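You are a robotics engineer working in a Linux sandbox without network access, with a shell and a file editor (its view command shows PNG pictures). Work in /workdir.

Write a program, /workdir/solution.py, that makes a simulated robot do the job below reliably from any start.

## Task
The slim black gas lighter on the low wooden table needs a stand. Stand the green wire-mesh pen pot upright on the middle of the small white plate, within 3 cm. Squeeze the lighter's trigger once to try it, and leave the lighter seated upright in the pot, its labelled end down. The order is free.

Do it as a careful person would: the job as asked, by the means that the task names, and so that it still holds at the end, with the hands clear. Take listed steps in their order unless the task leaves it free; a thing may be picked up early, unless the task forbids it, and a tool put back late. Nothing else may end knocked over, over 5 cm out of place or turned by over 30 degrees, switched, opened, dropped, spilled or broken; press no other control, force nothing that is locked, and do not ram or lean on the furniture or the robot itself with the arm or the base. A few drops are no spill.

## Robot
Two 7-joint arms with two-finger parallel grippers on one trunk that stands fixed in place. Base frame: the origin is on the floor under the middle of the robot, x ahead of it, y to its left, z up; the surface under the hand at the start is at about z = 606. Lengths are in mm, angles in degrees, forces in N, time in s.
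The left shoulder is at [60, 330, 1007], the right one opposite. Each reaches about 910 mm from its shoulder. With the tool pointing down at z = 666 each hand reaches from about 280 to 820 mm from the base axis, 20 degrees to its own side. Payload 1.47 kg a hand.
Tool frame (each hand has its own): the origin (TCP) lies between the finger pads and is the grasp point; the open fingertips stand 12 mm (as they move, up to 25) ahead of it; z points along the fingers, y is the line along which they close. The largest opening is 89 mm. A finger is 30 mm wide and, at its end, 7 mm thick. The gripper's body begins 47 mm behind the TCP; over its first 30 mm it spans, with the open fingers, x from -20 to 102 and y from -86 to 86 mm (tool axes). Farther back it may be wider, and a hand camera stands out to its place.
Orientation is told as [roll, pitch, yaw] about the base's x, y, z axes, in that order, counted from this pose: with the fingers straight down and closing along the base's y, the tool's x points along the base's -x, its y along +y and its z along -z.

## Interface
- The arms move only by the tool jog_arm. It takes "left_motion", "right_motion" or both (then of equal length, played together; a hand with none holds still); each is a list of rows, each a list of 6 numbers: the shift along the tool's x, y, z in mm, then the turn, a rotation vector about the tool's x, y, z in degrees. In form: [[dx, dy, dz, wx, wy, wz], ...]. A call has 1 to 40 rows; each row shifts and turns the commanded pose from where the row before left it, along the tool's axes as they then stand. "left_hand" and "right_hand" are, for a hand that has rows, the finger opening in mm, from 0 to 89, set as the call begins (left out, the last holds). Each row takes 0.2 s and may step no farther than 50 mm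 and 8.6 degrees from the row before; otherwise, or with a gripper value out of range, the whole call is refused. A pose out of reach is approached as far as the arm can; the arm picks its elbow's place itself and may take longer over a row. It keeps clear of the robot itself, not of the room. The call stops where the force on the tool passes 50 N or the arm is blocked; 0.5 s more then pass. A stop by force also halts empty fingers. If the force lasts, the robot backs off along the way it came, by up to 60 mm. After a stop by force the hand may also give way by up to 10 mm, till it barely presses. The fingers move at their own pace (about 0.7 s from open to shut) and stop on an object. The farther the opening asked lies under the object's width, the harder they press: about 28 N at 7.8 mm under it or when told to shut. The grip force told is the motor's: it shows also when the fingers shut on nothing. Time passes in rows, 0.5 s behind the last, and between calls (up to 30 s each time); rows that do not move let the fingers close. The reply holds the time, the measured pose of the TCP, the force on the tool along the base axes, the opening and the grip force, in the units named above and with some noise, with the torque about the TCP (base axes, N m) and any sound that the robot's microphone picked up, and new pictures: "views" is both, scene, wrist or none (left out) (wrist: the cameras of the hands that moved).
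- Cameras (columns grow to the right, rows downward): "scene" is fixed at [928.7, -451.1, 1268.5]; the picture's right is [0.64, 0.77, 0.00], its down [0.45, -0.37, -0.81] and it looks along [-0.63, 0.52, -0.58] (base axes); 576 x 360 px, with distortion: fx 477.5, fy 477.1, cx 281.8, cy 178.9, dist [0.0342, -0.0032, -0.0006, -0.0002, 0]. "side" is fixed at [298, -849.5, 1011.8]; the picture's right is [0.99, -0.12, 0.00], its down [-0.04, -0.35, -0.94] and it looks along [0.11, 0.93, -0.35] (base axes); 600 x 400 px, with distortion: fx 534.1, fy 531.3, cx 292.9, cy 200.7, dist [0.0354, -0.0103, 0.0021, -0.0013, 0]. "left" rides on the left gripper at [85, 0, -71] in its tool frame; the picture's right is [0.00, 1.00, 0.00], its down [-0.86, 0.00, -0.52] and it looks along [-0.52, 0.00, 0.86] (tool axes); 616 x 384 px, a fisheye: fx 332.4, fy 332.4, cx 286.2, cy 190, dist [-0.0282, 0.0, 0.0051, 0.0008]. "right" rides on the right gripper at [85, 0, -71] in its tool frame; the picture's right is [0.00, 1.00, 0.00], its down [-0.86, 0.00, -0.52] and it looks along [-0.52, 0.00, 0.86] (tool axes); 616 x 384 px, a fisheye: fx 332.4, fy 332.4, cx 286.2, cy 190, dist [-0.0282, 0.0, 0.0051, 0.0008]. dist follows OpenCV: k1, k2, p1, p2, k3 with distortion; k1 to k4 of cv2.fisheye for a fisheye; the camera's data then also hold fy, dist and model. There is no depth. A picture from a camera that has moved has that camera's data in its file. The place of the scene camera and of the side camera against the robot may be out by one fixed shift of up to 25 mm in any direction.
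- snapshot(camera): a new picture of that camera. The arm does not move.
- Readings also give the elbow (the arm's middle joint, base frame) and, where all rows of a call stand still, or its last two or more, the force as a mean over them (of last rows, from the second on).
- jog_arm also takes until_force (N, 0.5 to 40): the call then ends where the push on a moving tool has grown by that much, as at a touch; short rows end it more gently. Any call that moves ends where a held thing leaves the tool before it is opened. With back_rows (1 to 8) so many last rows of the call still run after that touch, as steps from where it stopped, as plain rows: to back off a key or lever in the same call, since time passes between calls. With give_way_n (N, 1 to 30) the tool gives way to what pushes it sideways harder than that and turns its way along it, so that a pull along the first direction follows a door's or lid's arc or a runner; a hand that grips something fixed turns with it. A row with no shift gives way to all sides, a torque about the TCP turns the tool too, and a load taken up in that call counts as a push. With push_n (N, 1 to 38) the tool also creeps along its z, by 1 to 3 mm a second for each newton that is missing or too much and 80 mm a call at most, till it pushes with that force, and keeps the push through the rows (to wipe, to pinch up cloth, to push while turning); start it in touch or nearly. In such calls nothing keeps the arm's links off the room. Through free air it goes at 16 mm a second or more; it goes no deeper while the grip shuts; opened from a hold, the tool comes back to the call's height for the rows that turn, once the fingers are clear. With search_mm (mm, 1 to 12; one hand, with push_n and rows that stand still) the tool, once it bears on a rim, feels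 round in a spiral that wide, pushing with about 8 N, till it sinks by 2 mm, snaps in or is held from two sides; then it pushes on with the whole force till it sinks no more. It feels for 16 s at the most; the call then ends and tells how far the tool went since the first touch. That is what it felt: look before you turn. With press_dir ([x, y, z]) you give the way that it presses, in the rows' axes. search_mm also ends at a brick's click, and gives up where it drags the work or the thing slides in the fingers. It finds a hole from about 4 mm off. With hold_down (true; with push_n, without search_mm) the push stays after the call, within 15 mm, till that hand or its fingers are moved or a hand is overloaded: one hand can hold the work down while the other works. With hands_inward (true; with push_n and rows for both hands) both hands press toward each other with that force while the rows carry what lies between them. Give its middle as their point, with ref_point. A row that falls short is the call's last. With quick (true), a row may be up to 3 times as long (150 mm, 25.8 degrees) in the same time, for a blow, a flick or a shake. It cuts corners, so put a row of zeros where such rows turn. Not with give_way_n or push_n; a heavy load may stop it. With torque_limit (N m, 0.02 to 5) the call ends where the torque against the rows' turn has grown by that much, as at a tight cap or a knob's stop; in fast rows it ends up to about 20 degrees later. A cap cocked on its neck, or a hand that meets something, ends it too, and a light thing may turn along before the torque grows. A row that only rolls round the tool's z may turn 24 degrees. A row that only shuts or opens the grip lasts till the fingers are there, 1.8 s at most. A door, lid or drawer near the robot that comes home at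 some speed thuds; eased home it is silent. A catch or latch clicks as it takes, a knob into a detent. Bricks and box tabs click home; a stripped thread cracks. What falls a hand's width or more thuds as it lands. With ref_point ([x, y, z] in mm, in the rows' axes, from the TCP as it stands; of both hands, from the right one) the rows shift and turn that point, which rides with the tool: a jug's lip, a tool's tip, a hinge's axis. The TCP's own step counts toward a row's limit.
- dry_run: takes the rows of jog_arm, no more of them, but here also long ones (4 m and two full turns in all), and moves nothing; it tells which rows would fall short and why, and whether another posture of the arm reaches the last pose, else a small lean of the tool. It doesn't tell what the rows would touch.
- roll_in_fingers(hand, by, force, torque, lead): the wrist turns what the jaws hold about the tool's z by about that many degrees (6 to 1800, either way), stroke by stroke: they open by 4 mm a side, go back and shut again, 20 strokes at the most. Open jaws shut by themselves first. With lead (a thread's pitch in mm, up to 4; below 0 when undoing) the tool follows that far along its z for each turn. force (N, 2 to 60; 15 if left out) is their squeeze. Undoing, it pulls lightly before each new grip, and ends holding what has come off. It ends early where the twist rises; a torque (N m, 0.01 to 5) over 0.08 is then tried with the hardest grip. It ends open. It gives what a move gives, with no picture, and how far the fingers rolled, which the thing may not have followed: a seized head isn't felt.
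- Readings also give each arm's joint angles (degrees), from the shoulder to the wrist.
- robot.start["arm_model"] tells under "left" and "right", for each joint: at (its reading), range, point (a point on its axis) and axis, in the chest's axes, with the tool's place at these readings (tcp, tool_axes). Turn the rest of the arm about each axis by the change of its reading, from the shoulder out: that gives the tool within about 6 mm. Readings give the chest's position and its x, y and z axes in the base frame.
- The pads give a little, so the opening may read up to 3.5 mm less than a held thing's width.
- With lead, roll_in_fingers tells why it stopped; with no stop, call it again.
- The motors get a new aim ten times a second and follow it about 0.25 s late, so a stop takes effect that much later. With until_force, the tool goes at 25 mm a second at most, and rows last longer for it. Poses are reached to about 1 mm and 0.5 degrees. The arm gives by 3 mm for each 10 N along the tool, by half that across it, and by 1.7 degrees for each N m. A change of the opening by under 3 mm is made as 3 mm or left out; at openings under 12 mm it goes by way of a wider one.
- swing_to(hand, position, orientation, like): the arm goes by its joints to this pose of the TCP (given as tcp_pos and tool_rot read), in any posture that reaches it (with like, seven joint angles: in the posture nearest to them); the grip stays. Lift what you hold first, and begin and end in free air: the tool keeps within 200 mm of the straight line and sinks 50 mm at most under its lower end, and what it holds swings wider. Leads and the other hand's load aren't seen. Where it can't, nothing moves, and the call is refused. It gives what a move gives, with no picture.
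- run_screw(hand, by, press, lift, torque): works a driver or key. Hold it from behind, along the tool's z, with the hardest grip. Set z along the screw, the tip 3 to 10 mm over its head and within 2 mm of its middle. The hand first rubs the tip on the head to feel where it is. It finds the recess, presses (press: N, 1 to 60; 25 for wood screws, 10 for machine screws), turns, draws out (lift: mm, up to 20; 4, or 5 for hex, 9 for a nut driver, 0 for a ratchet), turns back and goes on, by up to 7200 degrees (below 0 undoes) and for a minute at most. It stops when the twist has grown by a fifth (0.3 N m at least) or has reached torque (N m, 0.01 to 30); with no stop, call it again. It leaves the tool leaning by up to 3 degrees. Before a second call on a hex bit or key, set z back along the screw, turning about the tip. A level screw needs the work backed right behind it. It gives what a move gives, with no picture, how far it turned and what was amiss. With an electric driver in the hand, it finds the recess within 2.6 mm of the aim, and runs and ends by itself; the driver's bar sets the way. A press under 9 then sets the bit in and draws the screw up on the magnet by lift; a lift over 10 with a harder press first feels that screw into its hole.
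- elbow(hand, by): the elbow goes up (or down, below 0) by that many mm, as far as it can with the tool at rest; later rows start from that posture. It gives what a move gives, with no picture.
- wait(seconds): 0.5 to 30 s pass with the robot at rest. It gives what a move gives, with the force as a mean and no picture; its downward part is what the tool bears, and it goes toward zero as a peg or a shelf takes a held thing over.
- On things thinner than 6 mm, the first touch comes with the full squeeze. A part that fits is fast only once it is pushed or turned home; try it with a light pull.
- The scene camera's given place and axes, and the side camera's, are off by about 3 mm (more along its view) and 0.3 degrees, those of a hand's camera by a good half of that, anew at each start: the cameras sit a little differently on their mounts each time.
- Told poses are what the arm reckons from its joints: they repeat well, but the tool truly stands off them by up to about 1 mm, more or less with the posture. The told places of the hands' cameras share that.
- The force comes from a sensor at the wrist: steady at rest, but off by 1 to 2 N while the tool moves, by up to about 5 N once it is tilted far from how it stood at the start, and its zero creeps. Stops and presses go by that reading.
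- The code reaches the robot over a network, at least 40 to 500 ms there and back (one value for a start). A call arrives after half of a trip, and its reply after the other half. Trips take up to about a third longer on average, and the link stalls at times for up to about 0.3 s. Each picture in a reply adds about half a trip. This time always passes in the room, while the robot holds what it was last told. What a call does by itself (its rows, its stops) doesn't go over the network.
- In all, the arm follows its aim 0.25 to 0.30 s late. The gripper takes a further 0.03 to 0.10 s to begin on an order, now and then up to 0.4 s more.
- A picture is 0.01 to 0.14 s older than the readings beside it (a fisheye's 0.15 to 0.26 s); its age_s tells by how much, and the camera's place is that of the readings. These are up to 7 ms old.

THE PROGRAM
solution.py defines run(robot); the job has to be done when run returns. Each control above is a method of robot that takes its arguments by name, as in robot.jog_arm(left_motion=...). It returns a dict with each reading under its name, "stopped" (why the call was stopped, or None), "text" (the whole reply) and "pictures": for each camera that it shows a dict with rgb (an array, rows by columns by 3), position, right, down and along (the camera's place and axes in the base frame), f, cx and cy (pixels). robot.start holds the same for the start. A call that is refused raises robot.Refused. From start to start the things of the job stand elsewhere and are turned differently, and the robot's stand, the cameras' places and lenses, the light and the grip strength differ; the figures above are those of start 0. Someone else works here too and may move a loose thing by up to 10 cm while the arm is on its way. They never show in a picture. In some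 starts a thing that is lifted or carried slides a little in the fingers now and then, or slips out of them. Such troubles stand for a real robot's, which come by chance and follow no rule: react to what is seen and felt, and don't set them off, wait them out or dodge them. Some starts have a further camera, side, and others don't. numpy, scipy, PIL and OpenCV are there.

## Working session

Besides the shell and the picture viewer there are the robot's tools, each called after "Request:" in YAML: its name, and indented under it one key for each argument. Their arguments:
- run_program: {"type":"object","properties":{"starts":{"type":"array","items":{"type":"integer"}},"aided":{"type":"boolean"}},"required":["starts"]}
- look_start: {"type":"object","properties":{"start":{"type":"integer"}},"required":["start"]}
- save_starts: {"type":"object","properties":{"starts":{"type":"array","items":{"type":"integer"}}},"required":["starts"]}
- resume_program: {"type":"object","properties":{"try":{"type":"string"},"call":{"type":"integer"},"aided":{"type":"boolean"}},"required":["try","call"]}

Start 0 reads:
time_s: 0.0
left_tcp_pos: [552.9, 216.0, 860.0]
left_tool_rot: [0.0, 0.0, 0.0]
left_ft_force: [0.0, 0.0, 0.0]
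left_moment: [0.0, 0.0, 0.0]
left_width: 88.7
left_gripper_force: 0.0
left_joint angles: [-28.4, 19.5, 44.1, 117.1, -17.6, 50.0, -154.5]
left_elbow: [195.1, 361.1, 1271.0]
right_tcp_pos: [538.5, -192.2, 872.9]
right_tool_rot: [-0.1, 0.0, -0.2]
right_ft_force: [0.0, 0.0, 0.0]
right_moment: [0.0, 0.0, 0.0]
right_width: 88.7
right_gripper_force: 0.1
right_joint angles: [-47.5, 30.1, 70.3, 116.9, -34.3, 57.2, -139.5]
right_elbow: [205.9, -416.0, 1251.1]
chest position: [0.1, 0.0, 1007.0]
chest axes: [[1.0, 0.0, 0.0], [0.0, 1.0, 0.0], [0.0, 0.0, 1.0]]
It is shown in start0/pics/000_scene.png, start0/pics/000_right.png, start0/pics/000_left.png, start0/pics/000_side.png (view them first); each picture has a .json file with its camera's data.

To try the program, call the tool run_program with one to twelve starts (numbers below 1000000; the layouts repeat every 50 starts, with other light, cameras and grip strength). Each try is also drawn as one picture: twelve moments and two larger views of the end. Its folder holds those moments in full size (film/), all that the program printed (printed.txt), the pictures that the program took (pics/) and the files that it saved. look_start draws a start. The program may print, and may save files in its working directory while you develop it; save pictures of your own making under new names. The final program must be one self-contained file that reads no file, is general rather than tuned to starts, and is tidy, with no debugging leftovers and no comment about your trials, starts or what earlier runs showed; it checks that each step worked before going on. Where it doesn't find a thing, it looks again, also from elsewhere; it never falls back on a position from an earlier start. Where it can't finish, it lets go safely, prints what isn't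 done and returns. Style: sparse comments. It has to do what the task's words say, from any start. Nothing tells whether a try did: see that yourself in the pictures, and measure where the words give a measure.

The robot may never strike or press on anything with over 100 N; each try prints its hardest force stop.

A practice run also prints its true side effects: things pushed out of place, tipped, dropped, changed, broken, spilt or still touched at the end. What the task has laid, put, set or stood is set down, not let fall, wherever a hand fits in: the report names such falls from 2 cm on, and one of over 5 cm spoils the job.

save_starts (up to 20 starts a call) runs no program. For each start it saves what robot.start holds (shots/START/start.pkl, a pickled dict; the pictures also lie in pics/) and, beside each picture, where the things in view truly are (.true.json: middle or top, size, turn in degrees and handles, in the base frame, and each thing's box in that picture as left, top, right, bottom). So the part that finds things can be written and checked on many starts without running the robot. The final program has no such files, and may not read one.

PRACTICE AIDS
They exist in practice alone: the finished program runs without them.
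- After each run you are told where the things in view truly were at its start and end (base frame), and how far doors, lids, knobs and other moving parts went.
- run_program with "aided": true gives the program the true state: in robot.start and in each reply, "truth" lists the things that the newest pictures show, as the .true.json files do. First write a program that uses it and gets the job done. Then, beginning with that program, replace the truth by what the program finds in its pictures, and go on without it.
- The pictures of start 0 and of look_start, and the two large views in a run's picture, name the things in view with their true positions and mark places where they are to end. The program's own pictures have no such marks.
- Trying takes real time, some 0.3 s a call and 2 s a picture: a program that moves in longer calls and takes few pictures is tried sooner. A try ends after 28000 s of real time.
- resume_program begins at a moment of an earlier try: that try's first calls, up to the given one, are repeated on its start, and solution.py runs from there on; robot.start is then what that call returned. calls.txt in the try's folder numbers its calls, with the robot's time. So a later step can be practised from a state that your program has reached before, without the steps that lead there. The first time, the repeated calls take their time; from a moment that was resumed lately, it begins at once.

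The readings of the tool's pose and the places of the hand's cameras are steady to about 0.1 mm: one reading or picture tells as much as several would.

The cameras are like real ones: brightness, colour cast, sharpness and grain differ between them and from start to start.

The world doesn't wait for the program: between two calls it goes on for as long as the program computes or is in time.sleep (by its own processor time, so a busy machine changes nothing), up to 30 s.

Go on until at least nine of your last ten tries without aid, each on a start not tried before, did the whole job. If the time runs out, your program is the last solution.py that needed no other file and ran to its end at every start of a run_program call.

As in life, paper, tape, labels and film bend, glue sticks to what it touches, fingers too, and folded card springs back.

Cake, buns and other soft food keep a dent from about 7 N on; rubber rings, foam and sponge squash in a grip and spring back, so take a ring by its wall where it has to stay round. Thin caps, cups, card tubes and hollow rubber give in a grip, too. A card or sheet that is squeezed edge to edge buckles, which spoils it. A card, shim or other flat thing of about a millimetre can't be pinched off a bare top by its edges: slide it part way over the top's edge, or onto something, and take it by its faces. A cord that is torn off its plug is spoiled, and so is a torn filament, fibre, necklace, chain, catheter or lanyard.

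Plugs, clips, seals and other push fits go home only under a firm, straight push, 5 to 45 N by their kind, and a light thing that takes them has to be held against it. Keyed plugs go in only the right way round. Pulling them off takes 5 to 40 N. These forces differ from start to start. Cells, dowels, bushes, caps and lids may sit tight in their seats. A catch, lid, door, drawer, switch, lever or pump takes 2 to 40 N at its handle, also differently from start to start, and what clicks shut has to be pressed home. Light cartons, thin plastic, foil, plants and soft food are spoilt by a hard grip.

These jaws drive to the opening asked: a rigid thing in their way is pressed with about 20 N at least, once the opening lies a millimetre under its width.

```bash
cd /workdir; ls -laR . | head -50; for f in start0/pics/*.json; do echo $f; cat $f; echo; done; nproc; free -g; python3 -c "import cv2, numpy, scipy; print(cv2.__version__, numpy.__version__, scipy.__version__)"; pip list 2>/dev/null
```

```text
.:
total 16
drwxr-xr-x  4 agent agent 4096 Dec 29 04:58 .
drwxr-xr-x 22 root  root  4096 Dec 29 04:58 ..
drwxr-xr-x  2 agent agent 4096 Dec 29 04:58 pics
drwxr-xr-x  3 agent agent 4096 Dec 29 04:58 start0

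./pics:
total 8
drwxr-xr-x 2 agent agent 4096 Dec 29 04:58 .
drwxr-xr-x 4 agent agent 4096 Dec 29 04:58 ..

./start0:
total 12
drwxr-xr-x 3 agent agent 4096 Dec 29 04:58 .
drwxr-xr-x 4 agent agent 4096 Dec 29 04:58 ..
drwxr-xr-x 2 agent agent 4096 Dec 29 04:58 pics

./start0/pics:
total 1252
drwxr-xr-x 2 agent agent   4096 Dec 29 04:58 .
drwxr-xr-x 3 agent agent   4096 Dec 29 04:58 ..
-rw-r--r-- 1 agent agent    263 Jan  1  1970 000_left.json
-rw-r--r-- 1 agent agent 302126 Jan  1  1970 000_left.png
-rw-r--r-- 1 agent agent    266 Jan  1  1970 000_right.json
-rw-r--r-- 1 agent agent 310554 Jan  1  1970 000_right.png
-rw-r--r-- 1 agent agent    275 Jan  1  1970 000_scene.json
-rw-r--r-- 1 agent agent 306205 Jan  1  1970 000_scene.png
-rw-r--r-- 1 agent agent    275 Jan  1  1970 000_side.json
-rw-r--r-- 1 agent agent 333384 Jan  1  1970 000_side.png
start0/pics/000_left.json
{"position": [467.3, 216.8, 930.3], "right": [0.0004, 1.0, -0.0008], "down": [0.8562, 0.0, 0.5167], "along": [0.5167, -0.0009, -0.8562], "f": 332.4, "cx": 286.2, "cy": 190.0, "fy": 332.4, "dist": [-0.0282, 0.0, 0.0051, 0.0008], "model": "fisheye", "age_s": 0.215}
start0/pics/000_right.json
{"position": [453.1, -192.1, 943.7], "right": [0.0032, 1.0, -0.0019], "down": [0.856, -0.0017, 0.5169], "along": [0.5169, -0.0033, -0.856], "f": 332.4, "cx": 286.2, "cy": 190.0, "fy": 332.4, "dist": [-0.0282, 0.0, 0.0051, 0.0008], "model": "fisheye", "age_s": 0.234}
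start0/pics/000_scene.json
{"position": [928.7, -451.1, 1268.5], "right": [0.6382, 0.7699, 0.0], "down": [0.449, -0.3722, -0.8124], "along": [-0.6254, 0.5184, -0.5831], "f": 477.5, "cx": 281.8, "cy": 178.9, "fy": 477.1, "dist": [0.0342, -0.0032, -0.0006, -0.0002, 0], "model": "radial", "age_s": 0.088}
start0/pics/000_side.json
{"position": [298.0, -849.5, 1011.8], "right": [0.9926, -0.1214, 0.0], "down": [-0.0426, -0.3484, -0.9364], "along": [0.1137, 0.9294, -0.351], "f": 534.1, "cx": 292.9, "cy": 200.7, "fy": 531.3, "dist": [0.0354, -0.0103, 0.0021, -0.0013, 0], "model": "radial", "age_s": 0.059}
2
               total        used        free      shared  buff/cache   available
Mem:               3           0           3           0           0           3
Swap:              0           0           0
4.12.0 2.3.5 1.16.1
```

View /workdir/start0/pics/000_scene.png

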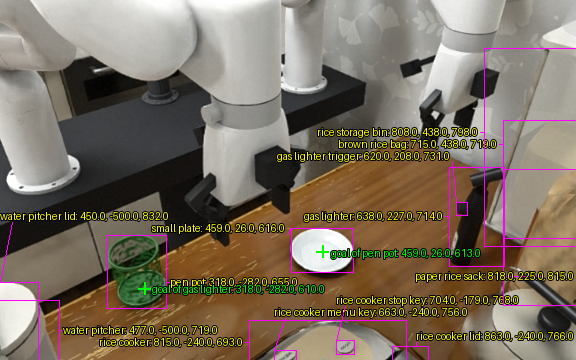

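View /workdir/start0/pics/000_right.png

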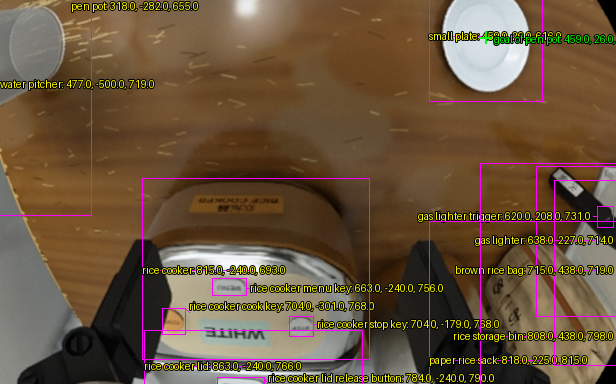

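View /workdir/start0/pics/000_left.png

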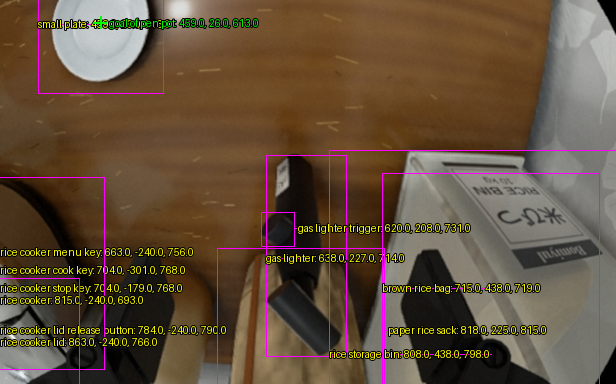

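View /workdir/start0/pics/000_side.png

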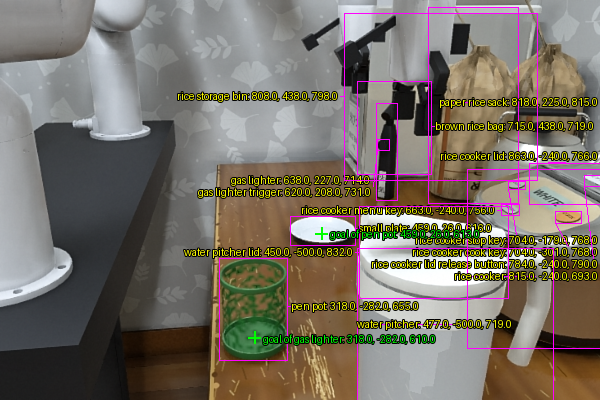

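Request:
save_starts:
  starts: [0,1,2,3,4,5,6,7,8,9,10,11,12,13,14,15,16,17,18,19]

```text
shots/0: start.pkl, pics/000_scene.true.json, pics/000_right.true.json, pics/000_left.true.json, pics/000_side.true.json
shots/1: start.pkl, pics/000_scene.true.json, pics/000_right.true.json, pics/000_left.true.json, pics/000_side.true.json
shots/2: start.pkl, pics/000_scene.true.json, pics/000_right.true.json, pics/000_left.true.json, pics/000_side.true.json
shots/3: start.pkl, pics/000_scene.true.json, pics/000_right.true.json, pics/000_left.true.json, pics/000_side.true.json
shots/4: start.pkl, pics/000_scene.true.json, pics/000_right.true.json, pics/000_left.true.json, pics/000_side.true.json
shots/5: start.pkl, pics/000_scene.true.json, pics/000_right.true.json, pics/000_left.true.json, pics/000_side.true.json
shots/6: start.pkl, pics/000_scene.true.json, pics/000_right.true.json, pics/000_left.true.json, pics/000_side.true.json
shots/7: start.pkl, pics/000_scene.true.json, pics/000_right.true.json, pics/000_left.true.json, pics/000_side.true.json
shots/8: start.pkl, pics/000_scene.true.json, pics/000_right.true.json, pics/000_left.true.json, pics/000_side.true.json
shots/9: start.pkl, pics/000_scene.true.json, pics/000_right.true.json, pics/000_left.true.json, pics/000_side.true.json
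shots/10: start.pkl, pics/000_scene.true.json, pics/000_right.true.json, pics/000_left.true.json, pics/000_side.true.json
shots/11: start.pkl, pics/000_scene.true.json, pics/000_right.true.json, pics/000_left.true.json, pics/000_side.true.json
shots/12: start.pkl, pics/000_scene.true.json, pics/000_right.true.json, pics/000_left.true.json, pics/000_side.true.json
shots/13: start.pkl, pics/000_scene.true.json, pics/000_right.true.json, pics/000_left.true.json, pics/000_side.true.json
shots/14: start.pkl, pics/000_scene.true.json, pics/000_right.true.json, pics/000_left.true.json, pics/000_side.true.json
shots/15: start.pkl, pics/000_scene.true.json, pics/000_right.true.json, pics/000_left.true.json, pics/000_side.true.json
shots/16: start.pkl, pics/000_scene.true.json, pics/000_right.true.json, pics/000_left.true.json, pics/000_side.true.json
shots/17: start.pkl, pics/000_scene.true.json, pics/000_right.true.json, pics/000_left.true.json, pics/000_side.true.json
shots/18: start.pkl, pics/000_scene.true.json, pics/000_right.true.json, pics/000_left.true.json, pics/000_side.true.json
shots/19: start.pkl, pics/000_scene.true.json, pics/000_right.true.json, pics/000_left.true.json, pics/000_side.true.json
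```

```bash
cd /workdir; ls -R shots/0 shots/1; cat shots/0/pics/000_scene.true.json; echo; cat shots/0/pics/000_left.true.json; python3 -c "
import pickle
d=pickle.load(open('shots/0/start.pkl','rb'))
for k,v in d.items():
    if k=='pictures':
        for c,p in v.items(): print(c,{a:(b if a!='rgb' else b.shape) for a,b in p.items()})
    else: print(k,repr(v))
"
```

```text
shots/0:
pics
start.pkl

shots/0/pics:
000_left.json
000_left.png
000_left.true.json
000_right.json
000_right.png
000_right.true.json
000_scene.json
000_scene.png
000_scene.true.json
000_side.json
000_side.png
000_side.true.json

shots/1:
pics
start.pkl

shots/1/pics:
000_left.json
000_left.png
000_left.true.json
000_right.json
000_right.png
000_right.true.json
000_scene.json
000_scene.png
000_scene.true.json
000_side.json
000_side.png
000_side.true.json
{"time_s": 0.0, "things": [{"name": "pen pot", "centre": [318.0, -282.0, 655.0], "size": [80.0, 80.0, 98.0], "yaw": -13.0, "tilt": 0, "foot_top_z": [606.0, 704.0], "box": [107, 235, 166, 308]}, {"name": "small plate", "centre": [459.0, 26.0, 616.0], "size": [120.0, 114.0, 20.0], "yaw": 55.0, "tilt": 0, "foot_top_z": [606.0, 626.0], "box": [291, 228, 353, 272]}, {"name": "gas lighter", "centre": [638.0, 227.0, 714.0], "size": [36.0, 54.0, 215.0], "yaw": -44.0, "tilt": 0, "foot_top_z": [606.0, 821.0], "box": [449, 167, 504, 266]}, {"name": "gas lighter trigger", "centre": [620.0, 208.0, 731.0], "handles": [[615.0, 204.0, 731.0]], "moves": "slides", "axis": [0.7, 0.71, 0.0], "now": -0.0, "shut_open": [0.0, 2.0], "box": [456, 202, 467, 215]}, {"name": "pen pot", "top": [318.0, -282.0, 610.0], "size": [55.0, 55.0], "yaw": -13.0}, {"name": "rice cooker menu key", "centre": [663.0, -240.0, 756.0], "handles": [[662.0, -240.0, 757.0]], "moves": "slides",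 "axis": [0.28, 0.0, -0.96], "now": -0.0, "shut_open": [0.0, 2.0], "box": [274, 350, 296, 361]}, {"name": "rice cooker stop key", "centre": [704.0, -179.0, 768.0], "handles": [[703.0, -179.0, 769.0]], "moves": "slides", "axis": [0.28, 0.0, -0.96], "now": -0.0, "shut_open": [0.0, 2.0], "box": [336, 340, 354, 354]}, {"name": "rice cooker cook key", "centre": [704.0, -301.0, 768.0], "handles": [[703.0, -301.0, 769.0]], "moves": "slides", "axis": [0.28, 0.0, -0.96], "now": -0.0, "shut_open": [0.0, 2.0]}, {"name": "rice cooker lid release button", "centre": [784.0, -240.0, 790.0], "handles": [[784.0, -240.0, 792.0]], "moves": "slides", "axis": [-0.02, 0.0, -1.0], "now": -0.0, "shut_open": [0.0, 2.0]}, {"name": "paper rice sack", "centre": [818.0, 225.0, 815.0], "size": [156.0, 135.0, 419.0], "yaw": -12.0, "tilt": 0, "foot_top_z": [606.0, 1025.0], "box": [503, 169, 577, 305]}, {"name": "brown rice bag", "centre": [715.0, 438.0, 719.0], "size": [180.0, 150.0, 220.0], "yaw": 0.0, "tilt": 0, "foot_top_z": [609.0, 829.0], "box": [503, 120, 577, 238]}, {"name": "rice cooker", "centre": [815.0, -240.0, 693.0], "size": [255.0, 370.0, 174.0], "yaw": -90.0, "tilt": 0, "foot_top_z": [606.0, 780.0], "box": [249, 320, 406, 361]}, {"name": "water pitcher lid", "centre": [450.0, -500.0, 832.0], "handles": [[410.0, -500.0, 858.0]], "moves": "turns", "axis": [0.0, 1.0, 0.0], "pivot": [510.0, -500.0, 828.0], "now": -0.0, "shut_open": [0.0, 100.0], "box": [-14, 282, 38, 363]}, {"name": "rice cooker lid", "centre": [863.0, -240.0, 766.0], "handles": [[824.0, -240.0, 789.0]], "moves": "turns", "axis": [0.0, 1.0, 0.0], "pivot": [994.0, -240.0, 751.0], "now": 1.1, "shut_open": [0.0, 85.0], "box": [392, 346, 428, 361]}, {"name": "rice storage bin", "centre": [808.0, 438.0, 798.0], "size": [400.0, 175.0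, 385.0], "yaw": 0.0, "tilt": 0, "foot_top_z": [606.0, 991.0], "box": [484, 48, 577, 246]}, {"name": "water pitcher", "centre": [477.0, -500.0, 719.0], "size": [162.0, 108.0, 226.0], "yaw": 0.0, "tilt": 0, "foot_top_z": [606.0, 832.0], "handles": [[547.0, -500.0, 776.0]], "box": [-11, 300, 59, 363]}]}
{"time_s": 0.0, "things": [{"name": "pen pot", "centre": [318.0, -282.0, 655.0], "size": [80.0, 80.0, 98.0], "yaw": -13.0, "tilt": 0, "foot_top_z": [606.0, 704.0]}, {"name": "small plate", "centre": [459.0, 26.0, 616.0], "size": [120.0, 114.0, 20.0], "yaw": 55.0, "tilt": 0, "foot_top_z": [606.0, 626.0], "box": [38, -47, 163, 93]}, {"name": "gas lighter", "centre": [638.0, 227.0, 714.0], "size": [36.0, 54.0, 215.0], "yaw": -44.0, "tilt": 0, "foot_top_z": [606.0, 821.0], "box": [266, 155, 346, 356]}, {"name": "gas lighter trigger", "centre": [620.0, 208.0, 731.0], "handles": [[615.0, 204.0, 731.0]], "moves": "slides", "axis": [0.7, 0.71, 0.0], "now": -0.0, "shut_open": [0.0, 2.0], "box": [261, 212, 294, 246]}, {"name": "pen pot", "top": [318.0, -282.0, 610.0], "size": [55.0, 55.0], "yaw": -13.0}, {"name": "rice cooker menu key", "centre": [663.0, -240.0, 756.0], "handles": [[662.0, -240.0, 757.0]], "moves": "slides", "axis": [0.28, 0.0, -0.96], "now": -0.0, "shut_open": [0.0, 2.0], "box": [-64, 243, -52, 257]}, {"name": "rice cooker stop key", "centre": [704.0, -179.0, 768.0], "handles": [[703.0, -179.0, 769.0]], "moves": "slides", "axis": [0.28, 0.0, -0.96], "now": -0.0, "shut_open": [0.0, 2.0], "box": [-33, 276, -21, 295]}, {"name": "rice cooker cook key", "centre": [704.0, -301.0, 768.0], "handles": [[703.0, -301.0, 769.0]], "moves": "slides", "axis": [0.28, 0.0, -0.96], "now": -0.0, "shut_open": [0.0, 2.0], "box": [-72, 262, -60, 282]}, {"name": "rice cooker lid release button",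 "centre": [784.0, -240.0, 790.0], "handles": [[784.0, -240.0, 792.0]], "moves": "slides", "axis": [-0.02, 0.0, -1.0], "now": -0.0, "shut_open": [0.0, 2.0], "box": [-39, 319, -15, 338]}, {"name": "paper rice sack", "centre": [818.0, 225.0, 815.0], "size": [156.0, 135.0, 419.0], "yaw": -12.0, "tilt": 0, "foot_top_z": [606.0, 1025.0], "box": [217, 248, 384, 414]}, {"name": "brown rice bag", "centre": [715.0, 438.0, 719.0], "size": [180.0, 150.0, 220.0], "yaw": 0.0, "tilt": 0, "foot_top_z": [609.0, 829.0], "box": [382, 173, 599, 404]}, {"name": "rice cooker", "centre": [815.0, -240.0, 693.0], "size": [255.0, 370.0, 174.0], "yaw": -90.0, "tilt": 0, "foot_top_z": [606.0, 780.0], "box": [-82, 177, 104, 369]}, {"name": "water pitcher lid", "centre": [450.0, -500.0, 832.0], "handles": [[410.0, -500.0, 858.0]], "moves": "turns", "axis": [0.0, 1.0, 0.0], "pivot": [510.0, -500.0, 828.0], "now": -0.0, "shut_open": [0.0, 100.0]}, {"name": "rice cooker lid", "centre": [863.0, -240.0, 766.0], "handles": [[824.0, -240.0, 789.0]], "moves": "turns", "axis": [0.0, 1.0, 0.0], "pivot": [994.0, -240.0, 751.0], "now": 1.1, "shut_open": [0.0, 85.0], "box": [-69, 278, 79, 405]}, {"name": "rice storage bin", "centre": [808.0, 438.0, 798.0], "size": [400.0, 175.0, 385.0], "yaw": 0.0, "tilt": 0, "foot_top_z": [606.0, 991.0], "box": [329, 150, 654, 557]}, {"name": "water pitcher", "centre": [477.0, -500.0, 719.0], "size": [162.0, 108.0, 226.0], "yaw": 0.0, "tilt": 0, "foot_top_z": [606.0, 832.0], "handles": [[547.0, -500.0, 776.0]]}]}stopped None
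text 'time_s: 0.0\nleft_tcp_pos: [552.9, 216.0, 860.0]\nleft_tool_rot: [0.0, 0.0, 0.0]\nleft_ft_force: [0.0, 0.0, 0.0]\nleft_moment: [0.0, 0.0, 0.0]\nleft_width: 88.7\nleft_gripper_force: 0.0\nleft_joint angles: [-28.4, 19.5, 44.1, 117.1, -17.6, 50.0, -154.5]\nleft_elbow: [195.1, 361.1, 1271.0]\nright_tcp_pos: [538.5, -192.2, 872.9]\nright_tool_rot: [-0.1, 0.0, -0.2]\nright_ft_force: [0.0, 0.0, 0.0]\nright_moment: [0.0, 0.0, 0.0]\nright_width: 88.7\nright_gripper_force: 0.1\nright_joint angles: [-47.5, 30.1, 70.3, 116.9, -34.3, 57.2, -139.5]\nright_elbow: [205.9, -416.0, 1251.1]\nchest position: [0.1, 0.0, 1007.0]\nchest axes: [[1.0, 0.0, 0.0], [0.0, 1.0, 0.0], [0.0, 0.0, 1.0]]'
time_s 0.0
left_tcp_pos [552.9, 216.0, 860.0]
left_tool_rot [0.0, 0.0, 0.0]
left_ft_force [0.0, 0.0, 0.0]
left_moment [0.0, 0.0, 0.0]
left_width 88.7
left_gripper_force 0.0
left_joint angles [-28.4, 19.5, 44.1, 117.1, -17.6, 50.0, -154.5]
left_elbow [195.1, 361.1, 1271.0]
right_tcp_pos [538.5, -192.2, 872.9]
right_tool_rot [-0.1, 0.0, -0.2]
right_ft_force [0.0, 0.0, 0.0]
right_moment [0.0, 0.0, 0.0]
right_width 88.7
right_gripper_force 0.1
right_joint angles [-47.5, 30.1, 70.3, 116.9, -34.3, 57.2, -139.5]
right_elbow [205.9, -416.0, 1251.1]
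chest position [0.1, 0.0, 1007.0]
chest axes [[1.0, 0.0, 0.0], [0.0, 1.0, 0.0], [0.0, 0.0, 1.0]]
scene {'position': array([ 928.7, -451.1, 1268.5]), 'right': array([0.6382, 0.7699, 0.    ]), 'down': array([ 0.449 , -0.3722, -0.8124]), 'along': array([-0.6254,  0.5184, -0.5831]), 'f': 477.5, 'cx': 281.8, 'cy': 178.9, 'fy': 477.1, 'dist': array([ 0.0342, -0.0032, -0.0006, -0.0002,  0.    ]), 'model': 'radial', 'age_s': 0.088, 'rgb': (360, 576, 3)}
right {'position': array([ 453.1, -192.1,  943.7]), 'right': array([ 0.0032,  1.    , -0.0019]), 'down': array([ 0.856 , -0.0017,  0.5169]), 'along': array([ 0.5169, -0.0033, -0.856 ]), 'f': 332.4, 'cx': 286.2, 'cy': 190.0, 'fy': 332.4, 'dist': array([-0.0282,  0.    ,  0.0051,  0.0008]), 'model': 'fisheye', 'age_s': 0.234, 'rgb': (384, 616, 3)}
left {'position': array([467.3, 216.8, 930.3]), 'right': array([ 4.e-04,  1.e+00, -8.e-04]), 'down': array([0.8562, 0.    , 0.5167]), 'along': array([ 0.5167, -0.0009, -0.8562]), 'f': 332.4, 'cx': 286.2, 'cy': 190.0, 'fy': 332.4, 'dist': array([-0.0282,  0.    ,  0.0051,  0.0008]), 'model': 'fisheye', 'age_s': 0.215, 'rgb': (384, 616, 3)}
side {'position': array([ 298. , -849.5, 1011.8]), 'right': array([ 0.9926, -0.1214,  0.    ]), 'down': array([-0.0426, -0.3484, -0.9364]), 'along': array([ 0.1137,  0.9294, -0.351 ]), 'f': 534.1, 'cx': 292.9, 'cy': 200.7, 'fy': 531.3, 'dist': array([ 0.0354, -0.0103,  0.0021, -0.0013,  0.    ]), 'model': 'radial', 'age_s': 0.059, 'rgb': (400, 600, 3)}
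arm_model {'left': {'at': [-28.39, 19.51, 44.07, 117.13, -17.62, 49.97, -154.46], 'range': [[-175.0, 175.0], [-116.0, 118.0], [-175.0, 175.0], [-3.0, 181.0], [-175.0, 175.0], [-95.0, 178.0], [-175.0, 175.0]], 'point': [[60.0, 330.0, 0.0], [60.0, 330.0, 0.0], [146.1, 376.5, 276.2], [194.7, 361.3, 263.6], [484.3, 248.9, 99.8], [484.3, 248.9, 99.8], [552.8, 216.1, 2.8]], 'axis': [[0.0, 0.0, -1.0], [-0.4755, 0.8797, 0.0], [-0.2938, -0.1588, -0.9426], [0.2351, 0.9438, -0.2322], [-0.6907, 0.3303, 0.6433], [0.431, 0.9023, -0.0006], [0.0003, 0.0005, 1.0]], 'slides': [False, False, False, False, False, False, False], 'tcp': [552.8, 216.0, -147.0], 'tool_axes': [[-1.0, -0.0002, 0.0003], [-0.0002, 1.0, -0.0005], [-0.0003, -0.0005, -1.0]]}, 'right': {'at': [-47.48, 30.14, 70.3, 116.88, -34.31, 57.22, -139.51], 'range': [[-175.0, 175.0], [-116.0, 118.0], [-175.0, 175.0], [-3.0, 181.0], [-175.0, 175.0], [-95.0, 178.0], [-175.0, 175.0]], 'point': [[60.0, -330.0, 0.0], [60.0, -330.0, 0.0], [159.4, -438.4, 253.4], [206.2, -416.3, 244.5], [480.5, -241.0, 112.7], [480.5, -241.0, 112.7], [538.5, -192.0, 15.7]], 'axis': [[0.0, 0.0, 1.0], [0.737, 0.6759, 0.0], [0.3394, -0.3701, 0.8648], [-0.3019, 0.8279, 0.4728], [0.6412, 0.5433, -0.5419], [-0.647, 0.7625, -0.0011], [0.0002, -0.0013, -1.0]], 'slides': [False, False, False, False, False, False, False], 'tcp': [538.5, -192.2, -134.1], 'tool_axes': [[-1.0, 0.0029, -0.0002], [0.0029, 1.0, -0.0013], [0.0002, -0.0013, -1.0]]}}
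```

Request:
save_starts:
  starts: [20,21,22,23,24,25,26,27,28,29]

```text
shots/20: start.pkl, pics/000_scene.true.json, pics/000_right.true.json, pics/000_left.true.json, pics/000_side.true.json
shots/21: start.pkl, pics/000_scene.true.json, pics/000_right.true.json, pics/000_left.true.json, pics/000_side.true.json
shots/22: start.pkl, pics/000_scene.true.json, pics/000_right.true.json, pics/000_left.true.json, pics/000_side.true.json
shots/23: start.pkl, pics/000_scene.true.json, pics/000_right.true.json, pics/000_left.true.json, pics/000_side.true.json
shots/24: start.pkl, pics/000_scene.true.json, pics/000_right.true.json, pics/000_left.true.json, pics/000_side.true.json
shots/25: start.pkl, pics/000_scene.true.json, pics/000_right.true.json, pics/000_left.true.json, pics/000_side.true.json
shots/26: start.pkl, pics/000_scene.true.json, pics/000_right.true.json, pics/000_left.true.json, pics/000_side.true.json
shots/27: start.pkl, pics/000_scene.true.json, pics/000_right.true.json, pics/000_left.true.json, pics/000_side.true.json
shots/28: start.pkl, pics/000_scene.true.json, pics/000_right.true.json, pics/000_left.true.json, pics/000_side.true.json
shots/29: start.pkl, pics/000_scene.true.json, pics/000_right.true.json, pics/000_left.true.json, pics/000_side.true.json
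```

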